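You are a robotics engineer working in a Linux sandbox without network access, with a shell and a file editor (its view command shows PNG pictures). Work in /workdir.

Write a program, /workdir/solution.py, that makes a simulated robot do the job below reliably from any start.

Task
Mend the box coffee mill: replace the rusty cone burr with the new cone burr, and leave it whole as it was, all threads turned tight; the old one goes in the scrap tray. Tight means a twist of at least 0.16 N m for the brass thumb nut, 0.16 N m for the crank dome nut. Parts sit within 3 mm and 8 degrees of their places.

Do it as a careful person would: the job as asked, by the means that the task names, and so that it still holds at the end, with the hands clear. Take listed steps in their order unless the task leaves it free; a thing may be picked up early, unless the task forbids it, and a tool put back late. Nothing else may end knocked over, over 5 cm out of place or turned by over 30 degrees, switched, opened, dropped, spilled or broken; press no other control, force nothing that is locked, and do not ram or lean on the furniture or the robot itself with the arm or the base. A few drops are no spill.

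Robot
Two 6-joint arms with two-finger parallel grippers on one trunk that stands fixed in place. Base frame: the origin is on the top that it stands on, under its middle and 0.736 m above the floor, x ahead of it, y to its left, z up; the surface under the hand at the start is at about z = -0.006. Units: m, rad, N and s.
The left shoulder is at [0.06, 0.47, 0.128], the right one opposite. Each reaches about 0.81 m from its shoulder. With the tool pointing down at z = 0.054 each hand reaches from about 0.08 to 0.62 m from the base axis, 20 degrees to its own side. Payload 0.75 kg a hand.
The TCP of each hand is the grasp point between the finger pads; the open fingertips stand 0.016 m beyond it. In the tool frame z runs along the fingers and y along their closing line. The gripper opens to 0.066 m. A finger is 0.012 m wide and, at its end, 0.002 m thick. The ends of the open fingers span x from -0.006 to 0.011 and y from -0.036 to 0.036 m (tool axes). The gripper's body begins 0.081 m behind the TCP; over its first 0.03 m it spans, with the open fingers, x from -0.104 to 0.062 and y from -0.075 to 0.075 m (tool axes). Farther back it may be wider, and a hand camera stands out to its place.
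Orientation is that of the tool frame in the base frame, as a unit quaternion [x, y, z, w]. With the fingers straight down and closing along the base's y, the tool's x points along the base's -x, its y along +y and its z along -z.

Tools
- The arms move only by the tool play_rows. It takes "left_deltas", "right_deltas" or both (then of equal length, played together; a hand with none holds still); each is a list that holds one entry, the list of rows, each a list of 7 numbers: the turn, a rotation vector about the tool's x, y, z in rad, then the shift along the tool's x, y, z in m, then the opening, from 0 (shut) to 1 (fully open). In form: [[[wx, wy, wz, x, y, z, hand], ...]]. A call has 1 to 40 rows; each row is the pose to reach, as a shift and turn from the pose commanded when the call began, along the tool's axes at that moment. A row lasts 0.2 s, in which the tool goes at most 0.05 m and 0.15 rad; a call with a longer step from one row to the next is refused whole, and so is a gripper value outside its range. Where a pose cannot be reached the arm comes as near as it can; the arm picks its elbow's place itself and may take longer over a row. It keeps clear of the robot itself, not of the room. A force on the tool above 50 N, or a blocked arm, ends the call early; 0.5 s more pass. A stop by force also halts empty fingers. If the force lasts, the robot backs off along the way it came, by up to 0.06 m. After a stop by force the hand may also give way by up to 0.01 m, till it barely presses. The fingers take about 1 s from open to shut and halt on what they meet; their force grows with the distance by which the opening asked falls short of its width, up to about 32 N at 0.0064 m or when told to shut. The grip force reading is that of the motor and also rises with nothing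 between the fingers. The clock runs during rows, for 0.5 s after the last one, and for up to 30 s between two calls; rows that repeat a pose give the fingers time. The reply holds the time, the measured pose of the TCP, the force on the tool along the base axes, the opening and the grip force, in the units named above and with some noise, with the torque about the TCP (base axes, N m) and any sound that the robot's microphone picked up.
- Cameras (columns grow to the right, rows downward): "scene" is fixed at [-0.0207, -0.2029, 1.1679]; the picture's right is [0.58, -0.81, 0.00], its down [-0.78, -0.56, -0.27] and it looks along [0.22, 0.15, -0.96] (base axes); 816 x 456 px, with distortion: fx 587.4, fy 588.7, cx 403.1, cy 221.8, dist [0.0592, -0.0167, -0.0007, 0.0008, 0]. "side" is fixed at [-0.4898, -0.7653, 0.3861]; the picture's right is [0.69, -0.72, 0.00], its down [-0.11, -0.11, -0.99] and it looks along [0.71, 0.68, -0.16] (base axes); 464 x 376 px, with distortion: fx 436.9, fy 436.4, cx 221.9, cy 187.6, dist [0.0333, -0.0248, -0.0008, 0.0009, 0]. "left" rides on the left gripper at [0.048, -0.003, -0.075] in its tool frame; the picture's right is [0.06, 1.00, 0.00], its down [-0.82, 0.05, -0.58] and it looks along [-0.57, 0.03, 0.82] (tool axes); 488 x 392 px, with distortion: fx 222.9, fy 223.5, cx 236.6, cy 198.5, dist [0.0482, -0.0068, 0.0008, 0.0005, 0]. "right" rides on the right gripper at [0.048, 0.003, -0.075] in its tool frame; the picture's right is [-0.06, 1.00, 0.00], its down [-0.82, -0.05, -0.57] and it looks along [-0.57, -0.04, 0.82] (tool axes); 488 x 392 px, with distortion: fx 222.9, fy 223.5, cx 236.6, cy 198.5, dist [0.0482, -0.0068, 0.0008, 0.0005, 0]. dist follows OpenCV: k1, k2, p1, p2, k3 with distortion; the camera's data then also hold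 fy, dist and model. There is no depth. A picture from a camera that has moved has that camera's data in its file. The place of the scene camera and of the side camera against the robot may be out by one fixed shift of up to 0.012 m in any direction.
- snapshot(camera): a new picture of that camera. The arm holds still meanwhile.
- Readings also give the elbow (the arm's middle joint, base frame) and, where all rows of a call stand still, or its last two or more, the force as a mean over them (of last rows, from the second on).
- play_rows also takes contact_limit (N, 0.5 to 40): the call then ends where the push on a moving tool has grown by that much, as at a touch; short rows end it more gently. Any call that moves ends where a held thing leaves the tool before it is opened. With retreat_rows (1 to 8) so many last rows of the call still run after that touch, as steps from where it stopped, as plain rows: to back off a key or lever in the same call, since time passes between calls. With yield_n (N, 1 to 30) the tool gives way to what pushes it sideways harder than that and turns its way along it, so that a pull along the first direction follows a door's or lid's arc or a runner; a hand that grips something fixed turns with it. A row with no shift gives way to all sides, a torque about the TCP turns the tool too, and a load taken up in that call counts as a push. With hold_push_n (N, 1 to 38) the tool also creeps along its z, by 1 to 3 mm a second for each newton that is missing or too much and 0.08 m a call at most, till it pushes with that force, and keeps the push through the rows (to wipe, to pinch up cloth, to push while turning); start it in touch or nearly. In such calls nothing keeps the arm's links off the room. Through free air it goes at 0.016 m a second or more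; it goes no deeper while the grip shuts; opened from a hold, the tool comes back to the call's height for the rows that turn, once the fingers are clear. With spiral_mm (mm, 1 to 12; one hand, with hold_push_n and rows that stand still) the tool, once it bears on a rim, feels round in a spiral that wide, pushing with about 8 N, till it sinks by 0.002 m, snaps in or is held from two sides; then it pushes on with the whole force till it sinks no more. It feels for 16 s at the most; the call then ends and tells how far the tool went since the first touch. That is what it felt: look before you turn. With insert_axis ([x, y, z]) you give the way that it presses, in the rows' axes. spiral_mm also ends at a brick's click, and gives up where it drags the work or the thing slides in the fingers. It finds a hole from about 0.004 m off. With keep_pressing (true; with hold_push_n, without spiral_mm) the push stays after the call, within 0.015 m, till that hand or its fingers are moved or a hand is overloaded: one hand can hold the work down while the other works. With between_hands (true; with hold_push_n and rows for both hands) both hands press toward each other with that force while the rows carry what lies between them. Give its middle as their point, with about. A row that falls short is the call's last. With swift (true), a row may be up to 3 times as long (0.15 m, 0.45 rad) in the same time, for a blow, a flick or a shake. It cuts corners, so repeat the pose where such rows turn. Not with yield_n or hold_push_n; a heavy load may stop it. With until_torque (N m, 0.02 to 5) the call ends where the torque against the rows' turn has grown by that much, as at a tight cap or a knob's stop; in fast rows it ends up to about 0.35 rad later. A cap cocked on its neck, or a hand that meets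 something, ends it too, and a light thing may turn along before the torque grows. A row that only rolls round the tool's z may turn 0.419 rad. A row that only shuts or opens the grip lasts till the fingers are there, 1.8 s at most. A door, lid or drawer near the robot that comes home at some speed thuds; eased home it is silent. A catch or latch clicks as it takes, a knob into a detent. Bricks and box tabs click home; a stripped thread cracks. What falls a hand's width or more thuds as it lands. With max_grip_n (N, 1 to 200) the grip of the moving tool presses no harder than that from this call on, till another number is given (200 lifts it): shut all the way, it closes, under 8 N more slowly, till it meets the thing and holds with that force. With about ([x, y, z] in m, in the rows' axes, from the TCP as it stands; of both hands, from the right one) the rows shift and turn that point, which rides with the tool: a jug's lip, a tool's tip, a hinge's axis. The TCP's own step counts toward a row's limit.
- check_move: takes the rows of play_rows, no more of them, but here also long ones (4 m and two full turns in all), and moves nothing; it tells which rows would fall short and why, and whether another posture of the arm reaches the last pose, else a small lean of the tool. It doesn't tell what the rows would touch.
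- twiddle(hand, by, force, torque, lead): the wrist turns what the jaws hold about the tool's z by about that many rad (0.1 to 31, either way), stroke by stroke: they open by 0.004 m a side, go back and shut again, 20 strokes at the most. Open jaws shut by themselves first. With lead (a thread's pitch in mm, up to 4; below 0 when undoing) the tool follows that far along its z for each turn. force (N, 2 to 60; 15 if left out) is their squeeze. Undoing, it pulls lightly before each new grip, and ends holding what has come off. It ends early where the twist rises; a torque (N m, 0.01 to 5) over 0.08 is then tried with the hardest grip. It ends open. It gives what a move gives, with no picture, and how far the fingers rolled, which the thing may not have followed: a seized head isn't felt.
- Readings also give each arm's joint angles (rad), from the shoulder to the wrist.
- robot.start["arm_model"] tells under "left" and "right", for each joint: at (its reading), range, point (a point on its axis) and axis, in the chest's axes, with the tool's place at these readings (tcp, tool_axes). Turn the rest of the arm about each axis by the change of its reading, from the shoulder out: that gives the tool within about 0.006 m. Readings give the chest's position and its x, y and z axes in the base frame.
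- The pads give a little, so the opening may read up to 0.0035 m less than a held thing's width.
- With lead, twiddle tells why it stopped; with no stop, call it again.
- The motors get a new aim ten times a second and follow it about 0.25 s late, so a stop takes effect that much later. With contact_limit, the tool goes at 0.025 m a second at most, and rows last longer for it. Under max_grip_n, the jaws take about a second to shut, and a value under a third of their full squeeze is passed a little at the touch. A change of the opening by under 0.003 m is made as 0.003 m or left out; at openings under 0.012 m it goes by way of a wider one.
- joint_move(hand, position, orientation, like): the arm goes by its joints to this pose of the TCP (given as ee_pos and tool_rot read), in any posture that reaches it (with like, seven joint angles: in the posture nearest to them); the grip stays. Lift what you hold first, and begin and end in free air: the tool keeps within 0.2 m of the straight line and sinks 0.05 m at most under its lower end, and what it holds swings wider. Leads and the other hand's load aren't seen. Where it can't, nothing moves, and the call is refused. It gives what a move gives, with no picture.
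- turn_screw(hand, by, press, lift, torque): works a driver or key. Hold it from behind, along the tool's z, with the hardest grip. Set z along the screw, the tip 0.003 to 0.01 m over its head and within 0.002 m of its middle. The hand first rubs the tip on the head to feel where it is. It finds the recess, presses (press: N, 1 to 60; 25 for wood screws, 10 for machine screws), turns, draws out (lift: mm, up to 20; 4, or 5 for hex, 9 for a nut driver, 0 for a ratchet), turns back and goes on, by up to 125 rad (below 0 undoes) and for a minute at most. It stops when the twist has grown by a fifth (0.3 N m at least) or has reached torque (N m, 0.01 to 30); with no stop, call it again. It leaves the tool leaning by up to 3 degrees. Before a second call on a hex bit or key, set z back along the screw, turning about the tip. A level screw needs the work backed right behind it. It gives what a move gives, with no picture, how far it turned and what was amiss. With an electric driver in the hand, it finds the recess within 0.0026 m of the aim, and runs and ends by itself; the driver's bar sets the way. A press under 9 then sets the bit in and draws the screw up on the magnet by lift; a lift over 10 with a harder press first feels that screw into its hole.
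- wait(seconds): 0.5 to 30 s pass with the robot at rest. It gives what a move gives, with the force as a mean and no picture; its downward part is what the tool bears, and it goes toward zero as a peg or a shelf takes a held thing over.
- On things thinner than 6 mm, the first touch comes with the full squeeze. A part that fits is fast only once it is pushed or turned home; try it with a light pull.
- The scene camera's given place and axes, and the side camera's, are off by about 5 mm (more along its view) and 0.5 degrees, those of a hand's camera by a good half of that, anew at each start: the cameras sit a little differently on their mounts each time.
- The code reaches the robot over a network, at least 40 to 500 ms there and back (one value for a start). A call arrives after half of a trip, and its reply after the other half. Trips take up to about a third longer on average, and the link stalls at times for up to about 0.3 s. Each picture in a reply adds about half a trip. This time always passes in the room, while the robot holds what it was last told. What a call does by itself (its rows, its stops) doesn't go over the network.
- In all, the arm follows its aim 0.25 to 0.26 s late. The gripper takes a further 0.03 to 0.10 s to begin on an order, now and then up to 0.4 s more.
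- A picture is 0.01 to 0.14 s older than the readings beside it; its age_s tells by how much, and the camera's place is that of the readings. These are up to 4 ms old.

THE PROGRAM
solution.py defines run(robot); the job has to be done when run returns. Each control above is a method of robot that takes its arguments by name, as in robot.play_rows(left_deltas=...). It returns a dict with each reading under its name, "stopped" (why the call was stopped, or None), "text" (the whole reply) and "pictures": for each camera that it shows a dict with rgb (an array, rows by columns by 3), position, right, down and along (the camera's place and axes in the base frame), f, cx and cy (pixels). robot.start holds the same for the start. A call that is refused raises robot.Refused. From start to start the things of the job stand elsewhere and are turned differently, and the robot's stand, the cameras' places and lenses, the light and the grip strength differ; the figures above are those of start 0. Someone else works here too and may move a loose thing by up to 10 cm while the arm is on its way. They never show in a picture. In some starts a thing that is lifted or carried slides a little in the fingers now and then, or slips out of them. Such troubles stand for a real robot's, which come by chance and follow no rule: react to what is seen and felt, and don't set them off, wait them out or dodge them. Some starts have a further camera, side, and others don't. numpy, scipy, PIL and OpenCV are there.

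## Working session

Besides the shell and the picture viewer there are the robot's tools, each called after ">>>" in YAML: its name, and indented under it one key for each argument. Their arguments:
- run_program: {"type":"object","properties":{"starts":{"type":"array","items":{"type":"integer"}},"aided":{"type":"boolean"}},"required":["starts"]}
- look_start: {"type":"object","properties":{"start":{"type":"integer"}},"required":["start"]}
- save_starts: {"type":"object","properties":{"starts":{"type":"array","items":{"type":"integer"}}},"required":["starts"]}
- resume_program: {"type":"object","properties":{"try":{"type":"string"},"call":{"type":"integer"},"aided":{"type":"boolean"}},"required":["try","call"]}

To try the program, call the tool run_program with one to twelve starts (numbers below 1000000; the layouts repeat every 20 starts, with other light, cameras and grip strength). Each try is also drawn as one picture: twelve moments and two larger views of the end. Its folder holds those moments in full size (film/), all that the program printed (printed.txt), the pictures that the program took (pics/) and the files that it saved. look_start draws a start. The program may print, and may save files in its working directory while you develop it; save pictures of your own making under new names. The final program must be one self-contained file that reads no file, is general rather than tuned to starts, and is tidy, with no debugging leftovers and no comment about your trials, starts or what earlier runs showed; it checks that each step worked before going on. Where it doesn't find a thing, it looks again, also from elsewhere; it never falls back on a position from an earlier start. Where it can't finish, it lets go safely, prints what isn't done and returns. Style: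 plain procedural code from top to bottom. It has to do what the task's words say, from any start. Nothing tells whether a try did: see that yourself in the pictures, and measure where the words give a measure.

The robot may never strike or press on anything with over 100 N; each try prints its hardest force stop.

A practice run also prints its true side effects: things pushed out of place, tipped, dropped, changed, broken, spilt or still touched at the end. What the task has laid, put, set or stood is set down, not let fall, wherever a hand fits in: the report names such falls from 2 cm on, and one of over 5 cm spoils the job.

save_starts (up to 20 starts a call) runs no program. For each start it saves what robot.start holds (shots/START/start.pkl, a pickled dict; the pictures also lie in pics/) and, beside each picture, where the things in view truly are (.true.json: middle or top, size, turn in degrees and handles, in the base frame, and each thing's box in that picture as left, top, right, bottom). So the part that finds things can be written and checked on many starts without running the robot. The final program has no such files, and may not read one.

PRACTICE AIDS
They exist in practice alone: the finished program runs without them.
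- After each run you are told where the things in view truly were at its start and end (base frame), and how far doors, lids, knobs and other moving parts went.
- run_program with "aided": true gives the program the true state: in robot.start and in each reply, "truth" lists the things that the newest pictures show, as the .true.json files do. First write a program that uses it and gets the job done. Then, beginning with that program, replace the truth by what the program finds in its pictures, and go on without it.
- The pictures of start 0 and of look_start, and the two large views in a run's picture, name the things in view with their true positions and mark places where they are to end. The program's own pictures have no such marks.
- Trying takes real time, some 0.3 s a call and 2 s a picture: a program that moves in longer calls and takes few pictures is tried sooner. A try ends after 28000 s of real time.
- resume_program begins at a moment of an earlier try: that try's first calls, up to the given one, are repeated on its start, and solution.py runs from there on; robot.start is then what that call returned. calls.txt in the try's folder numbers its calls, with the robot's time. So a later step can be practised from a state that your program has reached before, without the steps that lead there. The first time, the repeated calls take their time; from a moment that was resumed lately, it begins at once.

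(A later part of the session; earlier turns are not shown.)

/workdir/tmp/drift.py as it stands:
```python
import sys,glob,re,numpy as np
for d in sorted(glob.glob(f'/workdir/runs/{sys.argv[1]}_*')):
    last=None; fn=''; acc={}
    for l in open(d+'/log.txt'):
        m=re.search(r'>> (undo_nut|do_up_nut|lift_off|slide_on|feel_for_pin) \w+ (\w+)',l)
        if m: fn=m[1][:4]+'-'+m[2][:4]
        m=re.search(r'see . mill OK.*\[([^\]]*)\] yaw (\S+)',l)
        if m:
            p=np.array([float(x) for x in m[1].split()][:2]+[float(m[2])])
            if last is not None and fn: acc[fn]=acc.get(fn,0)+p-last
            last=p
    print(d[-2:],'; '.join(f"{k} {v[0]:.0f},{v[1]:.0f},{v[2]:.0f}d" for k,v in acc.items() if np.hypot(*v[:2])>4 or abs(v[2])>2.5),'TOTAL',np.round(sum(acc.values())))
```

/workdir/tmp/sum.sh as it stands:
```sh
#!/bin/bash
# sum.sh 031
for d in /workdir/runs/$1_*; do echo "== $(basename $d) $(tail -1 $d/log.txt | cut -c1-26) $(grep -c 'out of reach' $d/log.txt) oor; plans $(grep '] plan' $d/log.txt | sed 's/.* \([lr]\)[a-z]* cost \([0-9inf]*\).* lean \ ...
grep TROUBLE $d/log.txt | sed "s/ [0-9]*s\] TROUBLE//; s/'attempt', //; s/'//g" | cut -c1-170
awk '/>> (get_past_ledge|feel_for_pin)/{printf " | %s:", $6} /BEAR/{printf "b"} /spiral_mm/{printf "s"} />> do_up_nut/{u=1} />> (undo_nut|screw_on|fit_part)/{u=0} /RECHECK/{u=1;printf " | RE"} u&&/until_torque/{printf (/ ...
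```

>>> run_program:
  starts: [151,152,153,154,155,156,157,158,159,160,161,162]

```text
start 151: the program ran to its end; ended at 2221 s after 858 calls; force stops 0; side effects: none; picture: runs/060_start151/film.png
truly, at the start (base frame, m): new cone burr middle [0.173, -0.213, 0.011], turned 135.0 degrees; ring burr middle [0.207, -0.002, 0.107], turned -82.0 degrees; bean hopper middle [0.207, -0.002, 0.126], turned -37.0 degrees; mill crank middle [0.16, -0.009, 0.189], turned -172.0 degrees; brass thumb nut middle [0.144, 0.045, 0.132], turned 11.0 degrees; brass thumb nut middle [0.27, -0.049, 0.13], turned -82.0 degrees; crank dome nut middle [0.207, -0.002, 0.191], turned -82.0 degrees; rusty cone burr middle [0.207, -0.002, 0.112], turned -82.0 degrees; scrap top [0.162, 0.254, -0.001], turned -96.0 degrees; box coffee mill middle [0.207, -0.002, 0.094], turned -82.0 degrees; box mill drawer middle [0.192, -0.004, 0.025], slid to 0.0 (shut 0.0, open 0.078); scrap tray middle [0.162, 0.254, 0.01], turned -96.0 degrees; coffee mill leaflet middle [0.507, -0.26, 0.138], turned -71.0 degrees; burr card middle [0.238, -0.28, -0.003], turned -82.0 degrees; water flask middle [-0.051, 0.102, 0.036], turned -90.0 degrees
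truly, at the end (base frame, m): new cone burr middle [0.208, -0.005, 0.112], turned -76.0 degrees; ring burr middle [0.208, -0.005, 0.107], turned 43.0 degrees; bean hopper middle [0.208, -0.006, 0.126], turned -32.0 degrees; mill crank middle [0.163, -0.018, 0.189], turned -166.0 degrees; brass thumb nut middle [0.141, 0.035, 0.129], turned -142.0 degrees; brass thumb nut middle [0.275, -0.047, 0.13], turned -35.0 degrees; crank dome nut middle [0.208, -0.006, 0.191], turned 38.0 degrees; rusty cone burr middle [0.166, 0.254, 0.016], turned -156.0 degrees; scrap top [0.162, 0.254, -0.001], turned -96.0 degrees; burr card middle [0.238, -0.28, -0.003], turned -82.0 degrees; scrap tray middle [0.162, 0.254, 0.01], turned -96.0 degrees; coffee mill leaflet middle [0.507, -0.26, 0.138], turned -71.0 degrees
truly, parts that move: box mill drawer slides from 0 (shut) to 78 (open) mm: 0 at the start, 0 to 0 on the way, 0 at the end
Trouble: stopped in row 4 (left hand): the held thing left the tool; the commanded pose is now the measured one
Trouble: the rusty burr sticks on the mill
Trouble: the ring burr has slipped out of the fingers
The mill is mended.

start 152: the program ran to its end; ended at 2284 s after 1048 calls; force stops 0; side effects: none; picture: runs/060_start152/film.png
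truly, at the start (base frame, m): new cone burr middle [0.074, -0.067, 0.015], turned 143.0 degrees; ring burr middle [0.191, 0.015, 0.11], turned -88.0 degrees; bean hopper middle [0.191, 0.015, 0.129], turned -43.0 degrees; mill crank middle [0.143, 0.014, 0.192], turned -178.0 degrees; brass thumb nut middle [0.134, 0.069, 0.133], turned -88.0 degrees; brass thumb nut middle [0.247, -0.038, 0.133], turned -88.0 degrees; crank dome nut middle [0.191, 0.015, 0.194], turned -88.0 degrees; rusty cone burr middle [0.191, 0.015, 0.115], turned -88.0 degrees; scrap top [0.218, 0.223, 0.003], turned -73.0 degrees; scrap tray middle [0.218, 0.223, 0.013], turned -73.0 degrees; box coffee mill middle [0.191, 0.015, 0.097], turned -88.0 degrees; coffee mill leaflet middle [0.444, -0.235, 0.138], turned -95.0 degrees; box mill drawer middle [0.176, 0.015, 0.029], slid to 0.0 (shut 0.0, open 0.078); burr card middle [0.188, -0.265, 0.001], turned -88.0 degrees
truly, at the end (base frame, m): new cone burr middle [0.189, 0.019, 0.115], turned 7.0 degrees; ring burr middle [0.189, 0.019, 0.11], turned -83.0 degrees; bean hopper middle [0.189, 0.019, 0.129], turned -38.0 degrees; mill crank middle [0.142, 0.014, 0.192], turned -173.0 degrees; brass thumb nut middle [0.128, 0.068, 0.133], turned 35.0 degrees; brass thumb nut middle [0.25, -0.028, 0.133], turned -134.0 degrees; crank dome nut middle [0.189, 0.02, 0.194], turned -92.0 degrees; rusty cone burr middle [0.221, 0.222, 0.019], turned 3.0 degrees; scrap top [0.218, 0.223, 0.003], turned -73.0 degrees; burr card middle [0.188, -0.265, 0.001], turned -88.0 degrees; coffee mill leaflet middle [0.444, -0.235, 0.138], turned -95.0 degrees; scrap tray middle [0.218, 0.223, 0.013], turned -73.0 degrees
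truly, parts that move: box mill drawer slides from 0 (shut) to 78 (open) mm: 0 at the start, 0 to 0 on the way, 0 at the end
Trouble: the far thumb nut has slipped out of the fingers
Trouble: the far thumb nut is not where it was expected
Trouble: the hopper has slipped out of the fingers
Trouble: the near thumb nut is not where it was expected
The mill is mended.

start 153: the program ran to its end; ended at 360 s after 120 calls; force stops 0; side effects: none; picture: runs/060_start153/film.png
truly, at the start (base frame, m): new cone burr middle [0.367, -0.07, 0.013], turned 180.0 degrees; ring burr middle [0.216, -0.014, 0.103], turned -94.0 degrees; bean hopper middle [0.216, -0.014, 0.121], turned -49.0 degrees; mill crank middle [0.171, -0.011, 0.18], turned 176.0 degrees; brass thumb nut middle [0.167, 0.041, 0.127], turned 35.0 degrees; brass thumb nut middle [0.264, -0.07, 0.127], turned -23.0 degrees; crank dome nut middle [0.216, -0.014, 0.182], turned -94.0 degrees; rusty cone burr middle [0.216, -0.014, 0.107], turned -94.0 degrees; scrap top [0.269, 0.27, 0.002], turned -56.0 degrees; box coffee mill middle [0.216, -0.014, 0.091], turned -94.0 degrees; box mill drawer middle [0.201, -0.013, 0.026], slid to 0.0 (shut 0.0, open 0.074); scrap tray middle [0.269, 0.27, 0.012], turned -56.0 degrees; burr card middle [0.186, -0.293, 0.0], turned -94.0 degrees; water flask middle [-0.014, 0.142, 0.04], turned -103.0 degrees; coffee mill leaflet middle [0.493, -0.327, 0.131], turned -97.0 degrees
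truly, at the end (base frame, m): new cone burr middle [0.367, -0.07, 0.013], turned 180.0 degrees; ring burr middle [0.218, -0.013, 0.103], turned -93.0 degrees; bean hopper middle [0.218, -0.013, 0.121], turned -48.0 degrees; mill crank middle [0.172, -0.011, 0.175], turned 177.0 degrees; brass thumb nut middle [0.169, 0.041, 0.127], turned 36.0 degrees; brass thumb nut middle [0.267, -0.068, 0.127], turned -22.0 degrees; crank dome nut middle [0.415, 0.371, 0.007], turned -38.0 degrees; rusty cone burr middle [0.218, -0.013, 0.107], turned -93.0 degrees; scrap top [0.269, 0.27, 0.002], turned -56.0 degrees; burr card middle [0.186, -0.293, 0.0], turned -94.0 degrees; scrap tray middle [0.269, 0.27, 0.012], turned -56.0 degrees; coffee mill leaflet middle [0.493, -0.327, 0.131], turned -97.0 degrees
truly, parts that move: box mill drawer slides from 0 (shut) to 74 (open) mm: 0 at the start, 0 to 0 on the way, 0 at the end
CRASH

start 154: the program ran to its end; ended at 1725 s after 836 calls; force stops 0; side effects: none; picture: runs/060_start154/film.png
truly, at the start (base frame, m): new cone burr middle [0.165, -0.194, 0.011], turned -77.0 degrees; ring burr middle [0.207, -0.017, 0.1], turned -98.0 degrees; bean hopper middle [0.207, -0.017, 0.118], turned -53.0 degrees; mill crank middle [0.163, -0.011, 0.176], turned 172.0 degrees; brass thumb nut middle [0.164, 0.041, 0.122], turned -98.0 degrees; brass thumb nut middle [0.251, -0.076, 0.122], turned -98.0 degrees; crank dome nut middle [0.207, -0.017, 0.178], turned -98.0 degrees; rusty cone burr middle [0.207, -0.017, 0.105], turned -98.0 degrees; scrap top [0.18, 0.264, 0.0], turned -69.0 degrees; box coffee mill middle [0.207, -0.017, 0.088], turned -98.0 degrees; box mill drawer middle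 [0.193, -0.015, 0.024], slid to 0.0 (shut 0.0, open 0.073); coffee mill leaflet middle [0.446, -0.281, 0.125], turned -101.0 degrees; scrap tray middle [0.18, 0.264, 0.01], turned -69.0 degrees; burr card middle [0.157, -0.293, -0.002], turned -98.0 degrees; water flask middle [-0.01, 0.156, 0.041], turned -107.0 degrees
truly, at the end (base frame, m): new cone burr middle [0.212, -0.021, 0.105], turned -97.0 degrees; ring burr middle [0.213, -0.021, 0.1], turned -97.0 degrees; bean hopper middle [0.212, -0.021, 0.118], turned -52.0 degrees; mill crank middle [0.169, -0.015, 0.176], turned 172.0 degrees; brass thumb nut middle [0.167, 0.037, 0.121], turned -142.0 degrees; brass thumb nut middle [0.257, -0.078, 0.122], turned 16.0 degrees; crank dome nut middle [0.212, -0.02, 0.178], turned 35.0 degrees; rusty cone burr middle [0.182, 0.265, 0.015], turned -130.0 degrees; scrap top [0.18, 0.264, 0.0], turned -69.0 degrees; coffee mill leaflet middle [0.446, -0.281, 0.125], turned -101.0 degrees; burr card middle [0.157, -0.293, -0.002], turned -98.0 degrees; scrap tray middle [0.18, 0.264, 0.01], turned -69.0 degrees
truly, parts that move: box mill drawer slides from 0 (shut) to 73 (open) mm: 0 at the start, 0 to 0 on the way, 0 at the end
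Trouble: the dome nut has slipped out of the fingers
The mill is mended.

start 155: the program ran to its end; ended at 1588 s after 837 calls; force stops 0; side effects: none; picture: runs/060_start155/film.png
truly, at the start (base frame, m): new cone burr middle [0.247, -0.24, 0.013], turned 159.0 degrees; ring burr middle [0.177, -0.012, 0.1], turned -97.0 degrees; bean hopper middle [0.177, -0.012, 0.117], turned -52.0 degrees; mill crank middle [0.134, -0.007, 0.174], turned 173.0 degrees; brass thumb nut middle [0.133, 0.044, 0.122], turned 71.0 degrees; brass thumb nut middle [0.221, -0.068, 0.12], turned -97.0 degrees; crank dome nut middle [0.177, -0.012, 0.175], turned -97.0 degrees; rusty cone burr middle [0.177, -0.012, 0.104], turned -97.0 degrees; scrap top [0.125, 0.262, 0.003], turned -60.0 degrees; box coffee mill middle [0.177, -0.012, 0.088], turned -97.0 degrees; box mill drawer middle [0.163, -0.01, 0.026], slid to 0.0 (shut 0.0, open 0.071); coffee mill leaflet middle [0.405, -0.352, 0.126], turned -106.0 degrees; scrap tray middle [0.125, 0.262, 0.013], turned -60.0 degrees; burr card middle [0.134, -0.289, 0.0], turned -97.0 degrees
truly, at the end (base frame, m): new cone burr middle [0.17, -0.013, 0.104], turned -6.0 degrees; ring burr middle [0.171, -0.013, 0.099], turned -93.0 degrees; bean hopper middle [0.17, -0.013, 0.117], turned -51.0 degrees; mill crank middle [0.127, -0.008, 0.174], turned 174.0 degrees; brass thumb nut middle [0.125, 0.043, 0.12], turned -143.0 degrees; brass thumb nut middle [0.214, -0.067, 0.12], turned 29.0 degrees; crank dome nut middle [0.169, -0.012, 0.175], turned -158.0 degrees; rusty cone burr middle [0.122, 0.265, 0.017], turned -120.0 degrees; scrap top [0.125, 0.262, 0.003], turned -60.0 degrees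; coffee mill leaflet middle [0.405, -0.352, 0.126], turned -106.0 degrees; burr card middle [0.134, -0.289, 0.0], turned -97.0 degrees; scrap tray middle [0.125, 0.262, 0.013], turned -60.0 degrees
truly, parts that move: box mill drawer slides from 0 (shut) to 71 (open) mm: 0 at the start, 0 to 0.2 on the way, 0.2 at the end
The mill is mended.

start 156: the program ran to its end; ended at 1997 s after 964 calls; force stops 0; side effects: none; picture: runs/060_start156/film.png
truly, at the start (base frame, m): new cone burr middle [0.11, -0.057, 0.012], turned 31.0 degrees; ring burr middle [0.299, 0.015, 0.101], turned -88.0 degrees; bean hopper middle [0.299, 0.015, 0.119], turned -43.0 degrees; mill crank middle [0.255, 0.013, 0.177], turned -178.0 degrees; brass thumb nut middle [0.246, 0.065, 0.123], turned 78.0 degrees; brass thumb nut middle [0.352, -0.036, 0.122], turned -88.0 degrees; crank dome nut middle [0.299, 0.015, 0.179], turned -88.0 degrees; rusty cone burr middle [0.299, 0.015, 0.105], turned -88.0 degrees; scrap top [0.241, 0.336, 0.001], turned -81.0 degrees; box coffee mill middle [0.299, 0.015, 0.089], turned -88.0 degrees; box mill drawer middle [0.285, 0.014, 0.025], slid to 0.0 (shut 0.0, open 0.073); scrap tray middle [0.241, 0.336, 0.012], turned -81.0 degrees; water flask middle [0.056, 0.148, 0.036], turned -97.0 degrees; burr card middle [0.297, -0.266, -0.001], turned -88.0 degrees
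truly, at the end (base frame, m): new cone burr middle [0.292, 0.017, 0.105], turned 90.0 degrees; ring burr middle [0.292, 0.017, 0.101], turned -92.0 degrees; bean hopper middle [0.291, 0.018, 0.119], turned -45.0 degrees; mill crank middle [0.248, 0.017, 0.177], turned -180.0 degrees; brass thumb nut middle [0.24, 0.068, 0.122], turned -176.0 degrees; brass thumb nut middle [0.344, -0.034, 0.123], turned -84.0 degrees; crank dome nut middle [0.292, 0.017, 0.179], turned -57.0 degrees; rusty cone burr middle [0.24, 0.337, 0.016], turned -20.0 degrees; scrap top [0.241, 0.336, 0.001], turned -81.0 degrees; scrap tray middle [0.241, 0.336, 0.012], turned -81.0 degrees; burr card middle [0.297, -0.266, -0.001], turned -88.0 degrees
truly, parts that move: box mill drawer slides from 0 (shut) to 73 (open) mm: 0 at the start, 0 to 0 on the way, 0 at the end
The mill is mended.

start 157: the program ran to its end; ended at 1679 s after 804 calls; force stops 0; side effects: none; picture: runs/060_start157/film.png
truly, at the start (base frame, m): new cone burr middle [0.292, -0.073, 0.012], turned -90.0 degrees; ring burr middle [0.235, 0.042, 0.1], turned -76.0 degrees; bean hopper middle [0.235, 0.042, 0.118], turned -31.0 degrees; mill crank middle [0.192, 0.031, 0.176], turned -166.0 degrees; brass thumb nut middle [0.173, 0.079, 0.122], turned -76.0 degrees; brass thumb nut middle [0.298, 0.005, 0.122], turned -76.0 degrees; crank dome nut middle [0.235, 0.042, 0.178], turned -76.0 degrees; rusty cone burr middle [0.235, 0.042, 0.105], turned -76.0 degrees; scrap top [0.104, 0.192, 0.001], turned -71.0 degrees; box coffee mill middle [0.235, 0.042, 0.088], turned -76.0 degrees; box mill drawer middle [0.221, 0.039, 0.025], slid to 0.0 (shut 0.0, open 0.073); scrap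 tray middle [0.104, 0.192, 0.012], turned -71.0 degrees; burr card middle [0.296, -0.231, -0.001], turned -76.0 degrees; coffee mill leaflet middle [0.532, -0.095, 0.13], turned -74.0 degrees; water flask middle [-0.032, 0.118, 0.041], turned -84.0 degrees
truly, at the end (base frame, m): new cone burr middle [0.24, 0.032, 0.105], turned -170.0 degrees; ring burr middle [0.241, 0.031, 0.1], turned -79.0 degrees; bean hopper middle [0.24, 0.032, 0.118], turned -35.0 degrees; mill crank middle [0.198, 0.024, 0.176], turned -169.0 degrees; brass thumb nut middle [0.181, 0.074, 0.121], turned 128.0 degrees; brass thumb nut middle [0.3, -0.009, 0.122], turned 52.0 degrees; crank dome nut middle [0.241, 0.032, 0.178], turned 169.0 degrees; rusty cone burr middle [0.103, 0.189, 0.016], turned -12.0 degrees; scrap top [0.104, 0.192, 0.001], turned -71.0 degrees; burr card middle [0.296, -0.231, -0.001], turned -76.0 degrees; scrap tray middle [0.104, 0.192, 0.012], turned -71.0 degrees
truly, parts that move: box mill drawer slides from 0 (shut) to 73 (open) mm: 0 at the start, 0 to 0 on the way, 0 at the end
The mill is mended.

start 158: the program ran to its end; ended at 1903 s after 781 calls; force stops 0; side effects: none; picture: runs/060_start158/film.png
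truly, at the start (base frame, m): new cone burr middle [0.11, -0.164, 0.016], turned 112.0 degrees; ring burr middle [0.24, -0.027, 0.113], turned -95.0 degrees; bean hopper middle [0.24, -0.027, 0.132], turned -50.0 degrees; mill crank middle [0.192, -0.023, 0.195], turned 175.0 degrees; brass thumb nut middle [0.189, 0.033, 0.137], turned 54.0 degrees; brass thumb nut middle [0.291, -0.088, 0.138], turned -135.0 degrees; crank dome nut middle [0.24, -0.027, 0.197], turned -95.0 degrees; rusty cone burr middle [0.24, -0.027, 0.117], turned -95.0 degrees; scrap top [0.354, 0.207, 0.004], turned -99.0 degrees; box coffee mill middle [0.24, -0.027, 0.099], turned -95.0 degrees; box mill drawer middle [0.224, -0.026, 0.03], slid to 0.0 (shut 0.0, open 0.079); burr card middle [0.205, -0.305, 0.002], turned -95.0 degrees; coffee mill leaflet middle [0.484, -0.316, 0.128], turned -107.0 degrees; scrap tray middle [0.354, 0.207, 0.015], turned -99.0 degrees
truly, at the end (base frame, m): new cone burr middle [0.245, -0.03, 0.117], turned 72.0 degrees; ring burr middle [0.245, -0.031, 0.113], turned -107.0 degrees; bean hopper middle [0.244, -0.03, 0.132], turned -62.0 degrees; mill crank middle [0.199, -0.016, 0.195], turned 163.0 degrees; brass thumb nut middle [0.207, 0.04, 0.135], turned 121.0 degrees; brass thumb nut middle [0.282, -0.099, 0.136], turned 102.0 degrees; crank dome nut middle [0.245, -0.03, 0.197], turned 174.0 degrees; rusty cone burr middle [0.356, 0.203, 0.02], turned -10.0 degrees; scrap top [0.354, 0.207, 0.004], turned -99.0 degrees; burr card middle [0.205, -0.305, 0.002], turned -95.0 degrees; coffee mill leaflet middle [0.484, -0.316, 0.128], turned -107.0 degrees; scrap tray middle [0.354, 0.207, 0.015], turned -99.0 degrees
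truly, parts that move: box mill drawer slides from 0 (shut) to 79 (open) mm: 0 at the start, 0 to 0 on the way, 0 at the end
The mill is mended.

start 159: the program ran to its end; ended at 1813 s after 550 calls; force stops 2, the hardest at 50 N; side effects: dt flask was pushed out of place; picture: runs/060_start159/film.png
truly, at the start (base frame, m): new cone burr middle [0.457, -0.348, 0.013], turned 59.0 degrees; ring burr middle [0.334, 0.007, 0.108], turned -82.0 degrees; bean hopper middle [0.334, 0.007, 0.127], turned -37.0 degrees; mill crank middle [0.287, 0.001, 0.19], turned -172.0 degrees; brass thumb nut middle [0.272, 0.054, 0.133], turned 83.0 degrees; brass thumb nut middle [0.396, -0.04, 0.133], turned 169.0 degrees; crank dome nut middle [0.334, 0.007, 0.192], turned -82.0 degrees; rusty cone burr middle [0.334, 0.007, 0.113], turned -82.0 degrees; scrap top [0.235, 0.285, 0.001], turned -108.0 degrees; box coffee mill middle [0.334, 0.007, 0.095], turned -82.0 degrees; box mill drawer middle [0.319, 0.005, 0.027], slid to 0.0 (shut 0.0, open 0.078); water flask middle [0.077, 0.113, 0.04], turned -91.0 degrees; scrap tray middle [0.235, 0.285, 0.012], turned -108.0 degrees; burr card middle [0.362, -0.272, -0.001], turned -82.0 degrees; coffee mill leaflet middle [0.615, -0.193, 0.131], turned -88.0 degrees
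truly, at the end (base frame, m): new cone burr middle [0.457, -0.348, 0.013], turned 59.0 degrees; ring burr middle [0.357, -0.026, 0.108], turned 72.0 degrees; bean hopper middle [0.355, -0.026, 0.127], turned 117.0 degrees; mill crank middle [0.402, -0.042, 0.185], turned -18.0 degrees; brass thumb nut middle [0.391, -0.096, 0.133], turned -123.0 degrees; brass thumb nut middle [0.321, 0.043, 0.133], turned -37.0 degrees; crank dome nut middle [0.338, -0.022, 0.142], turned -126.0 degrees; scrap top [0.235, 0.285, 0.001], turned -108.0 degrees; scrap tray middle [0.235, 0.285, 0.012], turned -108.0 degrees; burr card middle [0.362, -0.272, -0.001], turned -82.0 degrees
truly, parts that move: box mill drawer slides from 0 (shut) to 78 (open) mm: 0 at the start, 0 to 0 on the way, 0 at the end
Trouble: stopped in row 24 (left hand): the held thing left the tool; the commanded pose is now the measured one
Trouble: the mill is not where it was expected
Trouble: the dome nut is not where it was expected
Trouble: the right arm cannot get there
Trouble: the right arm cannot get there
Trouble: the fingers did not close on the dome nut
Trouble: stopped in row 23 (left hand): the force on the tool passed its limit at 50 N (the readings are from after the stop); the commanded pose is now the measured one
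Trouble: the left hand does not get to its place
Trouble: stopped in row 4 (left hand): the force on the tool passed its limit at 50 N (the readings are from after the stop); the commanded pose is now the measured one
Not done: take off the dome nut; take off the crank; take off the near thumb nut; take off the far thumb nut; take off the hopper; take off the ring burr; put the rusty burr in the scrap tray; fit the new burr; fit the ring burr; fit the hopper; fit the near thumb nut; fit the far thumb nut; slide the mill back to its place; fit the crank; fit the dome nut; take the hands away

start 160: the program ran to its end; ended at 1840 s after 926 calls; force stops 0; side effects: none; picture: runs/060_start160/film.png
truly, at the start (base frame, m): new cone burr middle [0.144, -0.113, 0.011], turned 177.0 degrees; ring burr middle [0.165, 0.066, 0.107], turned -86.0 degrees; bean hopper middle [0.165, 0.066, 0.127], turned -41.0 degrees; mill crank middle [0.117, 0.063, 0.19], turned -176.0 degrees; brass thumb nut middle [0.105, 0.118, 0.132], turned 177.0 degrees; brass thumb nut middle [0.225, 0.014, 0.132], turned 116.0 degrees; crank dome nut middle [0.165, 0.066, 0.192], turned -86.0 degrees; rusty cone burr middle [0.165, 0.066, 0.112], turned -86.0 degrees; scrap top [0.229, 0.372, -0.002], turned -74.0 degrees; coffee mill leaflet middle [0.426, -0.227, 0.127], turned -87.0 degrees; scrap tray middle [0.229, 0.372, 0.008], turned -74.0 degrees; burr card middle [0.174, -0.214, -0.004], turned -86.0 degrees
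truly, at the end (base frame, m): new cone burr middle [0.177, 0.058, 0.112], turned 173.0 degrees; ring burr middle [0.177, 0.058, 0.107], turned -101.0 degrees; bean hopper middle [0.176, 0.058, 0.126], turned -52.0 degrees; mill crank middle [0.129, 0.063, 0.19], turned 174.0 degrees; brass thumb nut middle [0.127, 0.12, 0.13], turned 113.0 degrees; brass thumb nut middle [0.226, -0.004, 0.131], turned -19.0 degrees; crank dome nut middle [0.176, 0.058, 0.192], turned -149.0 degrees; rusty cone burr middle [0.227, 0.373, 0.015], turned -14.0 degrees; scrap top [0.229, 0.372, -0.002], turned -74.0 degrees; scrap tray middle [0.229, 0.372, 0.008], turned -74.0 degrees; coffee mill leaflet middle [0.426, -0.227, 0.127], turned -87.0 degrees; burr card middle [0.174, -0.214, -0.004], turned -86.0 degrees
truly, parts that move: box mill drawer slides from 0 (shut) to 79 (open) mm: 0 at the start, 0 to 0 on the way, 0 at the end
Trouble: the far thumb nut has slipped out of the fingers
The mill is mended.

start 161: the program ran to its end; ended at 1601 s after 745 calls; force stops 0; side effects: none; picture: runs/060_start161/film.png
truly, at the start (base frame, m): new cone burr middle [0.175, -0.179, 0.014], turned -164.0 degrees; ring burr middle [0.236, -0.037, 0.11], turned -95.0 degrees; bean hopper middle [0.236, -0.037, 0.129], turned -50.0 degrees; mill crank middle [0.188, -0.033, 0.192], turned 175.0 degrees; brass thumb nut middle [0.186, 0.023, 0.135], turned 175.0 degrees; brass thumb nut middle [0.286, -0.098, 0.134], turned -168.0 degrees; crank dome nut middle [0.236, -0.037, 0.194], turned -95.0 degrees; rusty cone burr middle [0.236, -0.037, 0.114], turned -95.0 degrees; scrap top [0.343, 0.215, 0.001], turned -115.0 degrees; box coffee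 mill middle [0.236, -0.037, 0.096], turned -95.0 degrees; box mill drawer middle [0.221, -0.036, 0.028], slid to 0.0 (shut 0.0, open 0.079); scrap tray middle [0.343, 0.215, 0.011], turned -115.0 degrees; burr card middle [0.2, -0.315, -0.001], turned -95.0 degrees; coffee mill leaflet middle [0.462, -0.353, 0.136], turned -99.0 degrees; water flask middle [0.01, 0.124, 0.04], turned -104.0 degrees
truly, at the end (base frame, m): new cone burr middle [0.239, -0.033, 0.114], turned 175.0 degrees; ring burr middle [0.239, -0.035, 0.11], turned -95.0 degrees; bean hopper middle [0.238, -0.034, 0.129], turned -51.0 degrees; mill crank middle [0.191, -0.029, 0.192], turned 175.0 degrees; brass thumb nut middle [0.189, 0.028, 0.132], turned -12.0 degrees; brass thumb nut middle [0.288, -0.094, 0.133], turned -166.0 degrees; crank dome nut middle [0.239, -0.033, 0.194], turned -167.0 degrees; rusty cone burr middle [0.343, 0.215, 0.018], turned -55.0 degrees; scrap top [0.343, 0.215, 0.001], turned -115.0 degrees; coffee mill leaflet middle [0.462, -0.353, 0.136], turned -99.0 degrees; burr card middle [0.2, -0.315, -0.001], turned -95.0 degrees; scrap tray middle [0.343, 0.215, 0.011], turned -115.0 degrees
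truly, parts that move: box mill drawer slides from 0 (shut) to 79 (open) mm: 0 at the start, 0 to 0 on the way, 0 at the end
The mill is mended.

start 162: the program ran to its end; ended at 1873 s after 797 calls; force stops 0; side effects: none; picture: runs/060_start162/film.png
truly, at the start (base frame, m): new cone burr middle [0.304, -0.19, 0.006], turned 173.0 degrees; ring burr middle [0.21, -0.039, 0.094], turned -91.0 degrees; bean hopper middle [0.21, -0.039, 0.112], turned -46.0 degrees; mill crank middle [0.166, -0.039, 0.17], turned 179.0 degrees; brass thumb nut middle [0.16, 0.013, 0.118], turned -58.0 degrees; brass thumb nut middle [0.261, -0.091, 0.117], turned -76.0 degrees; crank dome nut middle [0.21, -0.039, 0.172], turned -91.0 degrees; rusty cone burr middle [0.21, -0.039, 0.099], turned -91.0 degrees; scrap top [0.239, 0.245, -0.005], turned -112.0 degrees; box coffee mill middle [0.21, -0.039, 0.082], turned -91.0 degrees; box mill drawer middle [0.196, -0.039, 0.019], slid to 0.0 (shut 0.0, open 0.073); coffee mill leaflet middle [0.473, -0.223, 0.133], turned -87.0 degrees; scrap tray middle [0.239, 0.245, 0.006], turned -112.0 degrees; burr card middle [0.196, -0.319, -0.007], turned -91.0 degrees; water flask middle [-0.028, 0.105, 0.03], turned -99.0 degrees
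truly, at the end (base frame, m): new cone burr middle [0.212, -0.043, 0.099], turned 84.0 degrees; ring burr middle [0.212, -0.044, 0.094], turned -96.0 degrees; bean hopper middle [0.212, -0.043, 0.112], turned -50.0 degrees; mill crank middle [0.168, -0.04, 0.17], turned 175.0 degrees; brass thumb nut middle [0.165, 0.013, 0.115], turned -26.0 degrees; brass thumb nut middle [0.259, -0.098, 0.116], turned -165.0 degrees; crank dome nut middle [0.212, -0.043, 0.172], turned -180.0 degrees; rusty cone burr middle [0.243, 0.243, 0.01], turned 94.0 degrees; scrap top [0.239, 0.245, -0.005], turned -112.0 degrees; burr card middle [0.196, -0.319, -0.007], turned -91.0 degrees; scrap tray middle [0.239, 0.245, 0.006], turned -112.0 degrees; coffee mill leaflet middle [0.473, -0.223, 0.133], turned -87.0 degrees
truly, parts that move: box mill drawer slides from 0 (shut) to 73 (open) mm: 0 at the start, 0 to 0 on the way, 0 at the end
The mill is mended.
```

```bash
cd /workdir; tmp/sum.sh 060; python3 tmp/drift.py 060
```

```text
== 060_start151 [858 2220s] real 3579.8855 0 oor; plans l8 l8 r12 r15 l16/16 l13/20 l15 l18/10 r18/20 l12/10 l12 l8/16 r10 r9 l8 l17 
[388 stopped in row 4 (left hand): the held thing left the tool; the commanded pose is now the measured one [scrap, pick_up, lift_off, move, play, send]
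[394 the rusty burr sticks on the mill [recover, clear_hands, lift_off]
[495 the ring burr has slipped out of the fingers [fit_part, bring_over, travel, play, send]
 | new:bbbbbbb | hopper:bbbb | near:s...........! 0 [5 20 25 33 32 29] | far:s..........! 0 [6 8 10 8 10 17 16 7] 0 [16 17 17 27 24 28 28 28] 0 [8 37] | crank:s | dome:s..........! 0 [12 6 18 38 44]
== 060_start152 [1048 2284s] real 3830.360 14 oor; plans l8 l8 l12 r12 l179/90 l162/108 l82/50 r12/13 l15 l13 r28/33 r18 l10 r7/24 r102/32 r10/13 l9 l16 l12 l7 l7 
[289 the far thumb nut has slipped out of the fingers [put_aside, set_down, travel, play, send]
[324 the far thumb nut is not where it was expected [put_aside, pick_up, reach_for, look]
[637 the hopper has slipped out of the fingers [fit_part, bring_over, travel, play, send]
[714 the near thumb nut is not where it was expected [screw_on, pick_up, reach_for, look]
 | new:bbbbbbbbbbb | hopper:bbbbb | near:s..........! 0 [24 18 12 11 27 38 40] | far:s.........! 0 [6 6 9 11 12 15 15 19] 0 [16 26 21 17 8 20 25 31] 0 [13 -1 20 30 36] | crank:ss | dome:s.........! 0 [14 16 3 2 21 26 38 43]
== 060_start153 [120 360s] real 663.989864 0 oor; plans l8 

== 060_start154 [836 1725s] real 3200.3216 0 oor; plans l8 l9 l12 r12 l14/16 l12 l15 r16 l16/10 l11/24 l10 r10 l7 l13 l23 
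[738 the dome nut has slipped out of the fingers [screw_on, bring_over, travel, play, send]
 | new:bbbbbbb | hopper:bbbb | near:s.........! 0 [15 18 31 37 39] | far:s........! 0 [8 10 12 17 20 19 21 25] 0 [11 19 25 31 15 28 29] | crank:ss | dome:s........! 0 [17 18 17 22 34 42]
== 060_start155 [837 1588s] real 3075.8633 0 oor; plans l7 l7 l13 l15 l17/24 l15/10 l15 r15 l10 l11/24 l14 l11 l6 l6 
 | new:bbbbbbbbbbbbbbbbbbb | hopper:bbbbb | near:s........! 0 [17 12 22 25 28 19 6 30] 0 [23 16 17 38] | far:s.......! 0 [13 13 17 14 13 20 20 17] 0 [9 8 27 33 32 32] | crank:s | dome:s........! 0 [12 23 13 10 19 27 33 36]
== 060_start156 [964 1997s] real 3546.1358 0 oor; plans l11 r10 r16 r13 l21/13 r16/10 l16 l16/10 r10/10 l10/16 r11 r10 r10 l8 
 | new:bbbbbbbbbbbbbbbbbbbbbbbbbbbbbbbb | hopper:bbb | near:s...........! 0 [4 15 25 21 28 40] | far:s..........! 0 [6 -0 5 5 9 8 12 12]! 0 [16 14 18 23 20 28 28 33] 0 [-1 28] | crank: | dome:s..........! 0 [31 36 45]
== 060_start157 [804 1678s] real 3155.2745 0 oor; plans l7 l8 l12 r12 l20/24 l12 l14 r17/20 l10 l10/24 l10 r10 l6 l6 
 | new:bbbbbbbbbbbbbbbbbb | hopper:bbbb | near:s..........! 0 [7 21 31 37 39] | far:s.........! 0 [13 16 16 17 23 26 23 23] 0 [7 17 27 31 35] | crank: | dome:s..........! 0 [27 22 13 6 1 21 32 39]
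== 060_start158 [781 1903s] real 3419.4468 0 oor; plans r10 l10 r16 r18 l39/16 l20/20 l16 r14 l16 l7/13 r12 r10 l10 r7 
 | new:bbbbbb | hopper:bbb | near:s...........! 0 [18 27 38 40] | far:s..........! 0 [9 9 10 2 7 11 17 23] 0 [21 23 26 30 36] | crank: | dome:s...........! 0 [20 38 35]
== 060_start159 [550 1812s] real 2656.8130 2 oor; plans l12 r10 r14 l126/107 l329/90 
[114 stopped in row 24 (left hand): the held thing left the tool; the commanded pose is now the measured one [put_aside, pick_up, undo_nut, spin_nut, in_place, send]
[154 the mill is not where it was expected [put_aside, pick_up, undo_nut, spin_nut, look]
[205 the dome nut is not where it was expected [put_aside, pick_up, undo_nut, spin_nut, look]
[269 the right arm cannot get there [recover, find_again, find, confirm, see_how_it_lies, look_at, travel, play, send]
[277 the right arm cannot get there [recover, find_again, find, confirm, see_how_it_lies, look_at, travel, play, send]
[404 the fingers did not close on the dome nut [put_aside, pick_up, take_hold]
[460 stopped in row 23 (left hand): the force on the tool passed its limit at 50 N (the readings are from after the stop); the commanded pose is now the measured one [rec
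[546 the left hand does not get to its place [put_aside, pick_up, reach_for, close_in]
[547 stopped in row 4 (left hand): the force on the tool passed its limit at 50 N (the readings are from after the stop); the commanded pose is now the measured one [reco

== 060_start160 [926 1840s] real 3391.4180 0 oor; plans l8 l10 l13 l17 l22/16 l20/20 l14 l17/10 l11/20 l12/24 l17 l10 l124/140 l37/50 l20 l7 l7 
[643 the far thumb nut has slipped out of the fingers [screw_on, bring_over, travel, play, send]
 | new:bbbbbbbbbbbbbbbbbbbbbbbbbb | hopper:bbbbbb | near:s...........! 0 [19 26 29 41] | far:s..........! 0 [15 17 18 21 19 23 12 25] 0 [30 39] | crank: | dome:s..........! 0 [22 16 12 29 37 44]
== 060_start161 [745 1600s] real 3069.1052 0 oor; plans r9 l10 l12 r15 l16/13 r18/10 l17/10 r15 r10 l9/16 l10 r9 l9 r7 
 | new:bbbbbbb | hopper:bbb | near:s...........! 0 [12 22 32 37 25] | far:s..........! 0 [8 14 13 17 21 23 19 23] 0 [29 34 35] | crank: | dome:s..........! 0 [25 24 39 39]
== 060_start162 [797 1872s] real 3340.7577 0 oor; plans r10 l12 l15 r17 r23/16 l17/10 l47/10 r18/10 l17 r14/16 l11 r10 l9 r7 
 | new:bbbbbbbb | hopper:bbbb | near:s...........! 0 [17 26 26 32 32] | far:s..........! 0 [13 15 12 14 12 9 18 22] 0 [17 24 12 4 23 30 31 32] | crank: | dome:s..........! 0 [19 29 34 38]
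51 do_u-near -4,-2,1d; do_u-far 0,4,1d TOTAL [-0. -5.  5.]
52 lift-far -34,-16,5d; do_u-far 23,18,-3d; feel-cran 3,-3,1d; feel-dome 2,3,4d TOTAL [-1.  4.  5.]
53  TOTAL [2. 0. 1.]
54 do_u-far 4,2,2d; do_u-dome 4,0,-1d TOTAL [ 4. -3.  2.]
55 undo-far -5,-5,16d; do_u-far 1,4,-12d; do_u-dome -5,2,-2d TOTAL [-7.  0.  1.]
56 undo-near -6,-3,1d; slid-new 0,-4,1d; feel-near -4,-0,0d; do_u-near -11,8,-7d; feel-far 6,-3,-0d; do_u-far 1,5,2d; feel-dome 2,2,3d TOTAL [-7.  3. -1.]
57 undo-far 2,-6,-0d; do_u-far 5,-2,-1d TOTAL [ 5. -9. -4.]
58 undo-dome 1,4,-0d; undo-near -4,2,1d; do_u-near -5,1,-2d; do_u-far 6,-8,-4d; feel-dome 2,-3,3d; do_u-dome 4,3,-7d TOTAL [  2.  -3. -12.]
59 undo-dome 25,-28,-24d TOTAL [ 25. -28. -24.]
60 feel-far 1,-2,-4d; do_u-far 4,1,-1d; do_u-dome -0,-2,-5d TOTAL [ 13.  -9. -10.]
61 undo-dome 2,6,2d; do_u-near 3,-4,1d; do_u-dome 1,3,-4d TOTAL [ 2.  5. -0.]
62 do_u-dome 1,-2,-3d TOTAL [ 0. -3. -5.]
```

```bash
cd /workdir; tail -40 runs/060_start153/log.txt | cut -c1-220; wc -l src/*.py
```

```text
[113 350s]   . play_rows l 4 [ 0.4  0.  -0.2  1.  -0.4 20. ]  p [412.7 371.8  26.9] F [1.4, 0.2, 2.8] Tz -0.04 w 0.0229 q6 -0.26 
[114 350s]   . play_rows l 1 [-0.3 -0.7  0.1 -2.5  1.  -5.1]  p [413.  371.9  26.7] F [2.5, 0.6, 0.0] Tz 0.01 w 0.0229 q6 -0.255 
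[115 352s]   . play_rows l 5 [0. 0. 0. 0. 0. 0.] {'hold_push_n': 3, 'insert_axis': [0.0069075431071846235, 0.003984419832683666, 0.9999682046179366]} p [416.3 371.4  25.3] F [1.4, -1.5, 2.6] Tz -0.03 w 0.0229 q6 -0.255 
[115 352s] >> let_go left dome nut table
[116 354s]   . play_rows l 2 [0. 0. 0. 0. 0. 0.]  p [416.3 372.1  25.2] F [0.7, 0.0, 3.2] Tz 0.02 w 0.0359 q6 -0.25 
[117 355s]   . play_rows l 4 [ -0.2  -1.6   0.3  -5.6  -1.2 -50.4]  p [416.2 371.   65.3] F [0.3, -0.5, -5.5] Tz 0.02 w 0.0359 q6 -0.246 
[118 355s] see l dome nut OK  0.49 chi 1.0  [419.1 370.9   0.3] yaw 30.1 lean [ 0. -0.]  
[118 355s] >> put_aside crank
[119 360s]   . play_rows l 18 [  -0.2    2.3  -28.   187.9  -33.5 -254.4]  p [233.4 438.  319.9] F [3.8, -0.1, 3.5] Tz -0.03 w 0.0359 q6 0.159 
[120 360s] Traceback (most recent call last):
  File "solution.py", line 2085, in run
    try: _run(_Rob(robot))
         ~~~~^^^^^^^^^^^^^
  File "solution.py", line 2000, in run
    if not attempt(w, step, part):
           ~~~~~~~^^^^^^^^^^^^^^^
  File "solution.py", line 1870, in attempt
    step(w, part)
    ~~~~^^^^^^^^^
  File "solution.py", line 2066, in g
    L(">>", name, *[x for x in a if isinstance(x, (str, float, int))]); r = fn(w, *a, **k)
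                                                                            ~~^^^^^^^^^^^^
  File "solution.py", line 1922, in put_aside
    set_down(w, pick_up(w, part, "table"), part, "table")
                ~~~~~~~^^^^^^^^^^^^^^^^^^
  File "solution.py", line 1901, in pick_up
    overview(w)
    ~~~~~~~~^^^
  File "solution.py", line 1384, in overview
    map_table(w, pic)
    ~~~~~~~~~^^^^^^^^
  File "solution.py", line 2080, in map_table
    _map_table(w, pic); _pk.dump((w.room, w.to_unknown, w.to_tall, w.by_wall), open("st/map.pkl", "wb"))
    ~~~~~~~~~~^^^^^^^^
  File "solution.py", line 1196, in map_table
    outline = cv2.convexHull(cv2.findNonZero(bare.astype(np.uint8)))
cv2.error: OpenCV(4.12.0) /io/opencv/modules/imgproc/src/convhull.cpp:143: error: (-215:Assertion failed) total >= 0 && (depth == CV_32F || depth == CV_32S) in function 'convexHull'


[120 360s] real 663.9898641109467 cpu 62.307465965
   31 src/00_head.py
   79 src/10_pose.py
  111 src/20_model.py
  232 src/30_fit.py
  264 src/40_state.py
  187 src/50_move.py
  209 src/60_find.py
  213 src/70_plan.py
  488 src/80_work.py
  191 src/90_run.py
 2005 total
```

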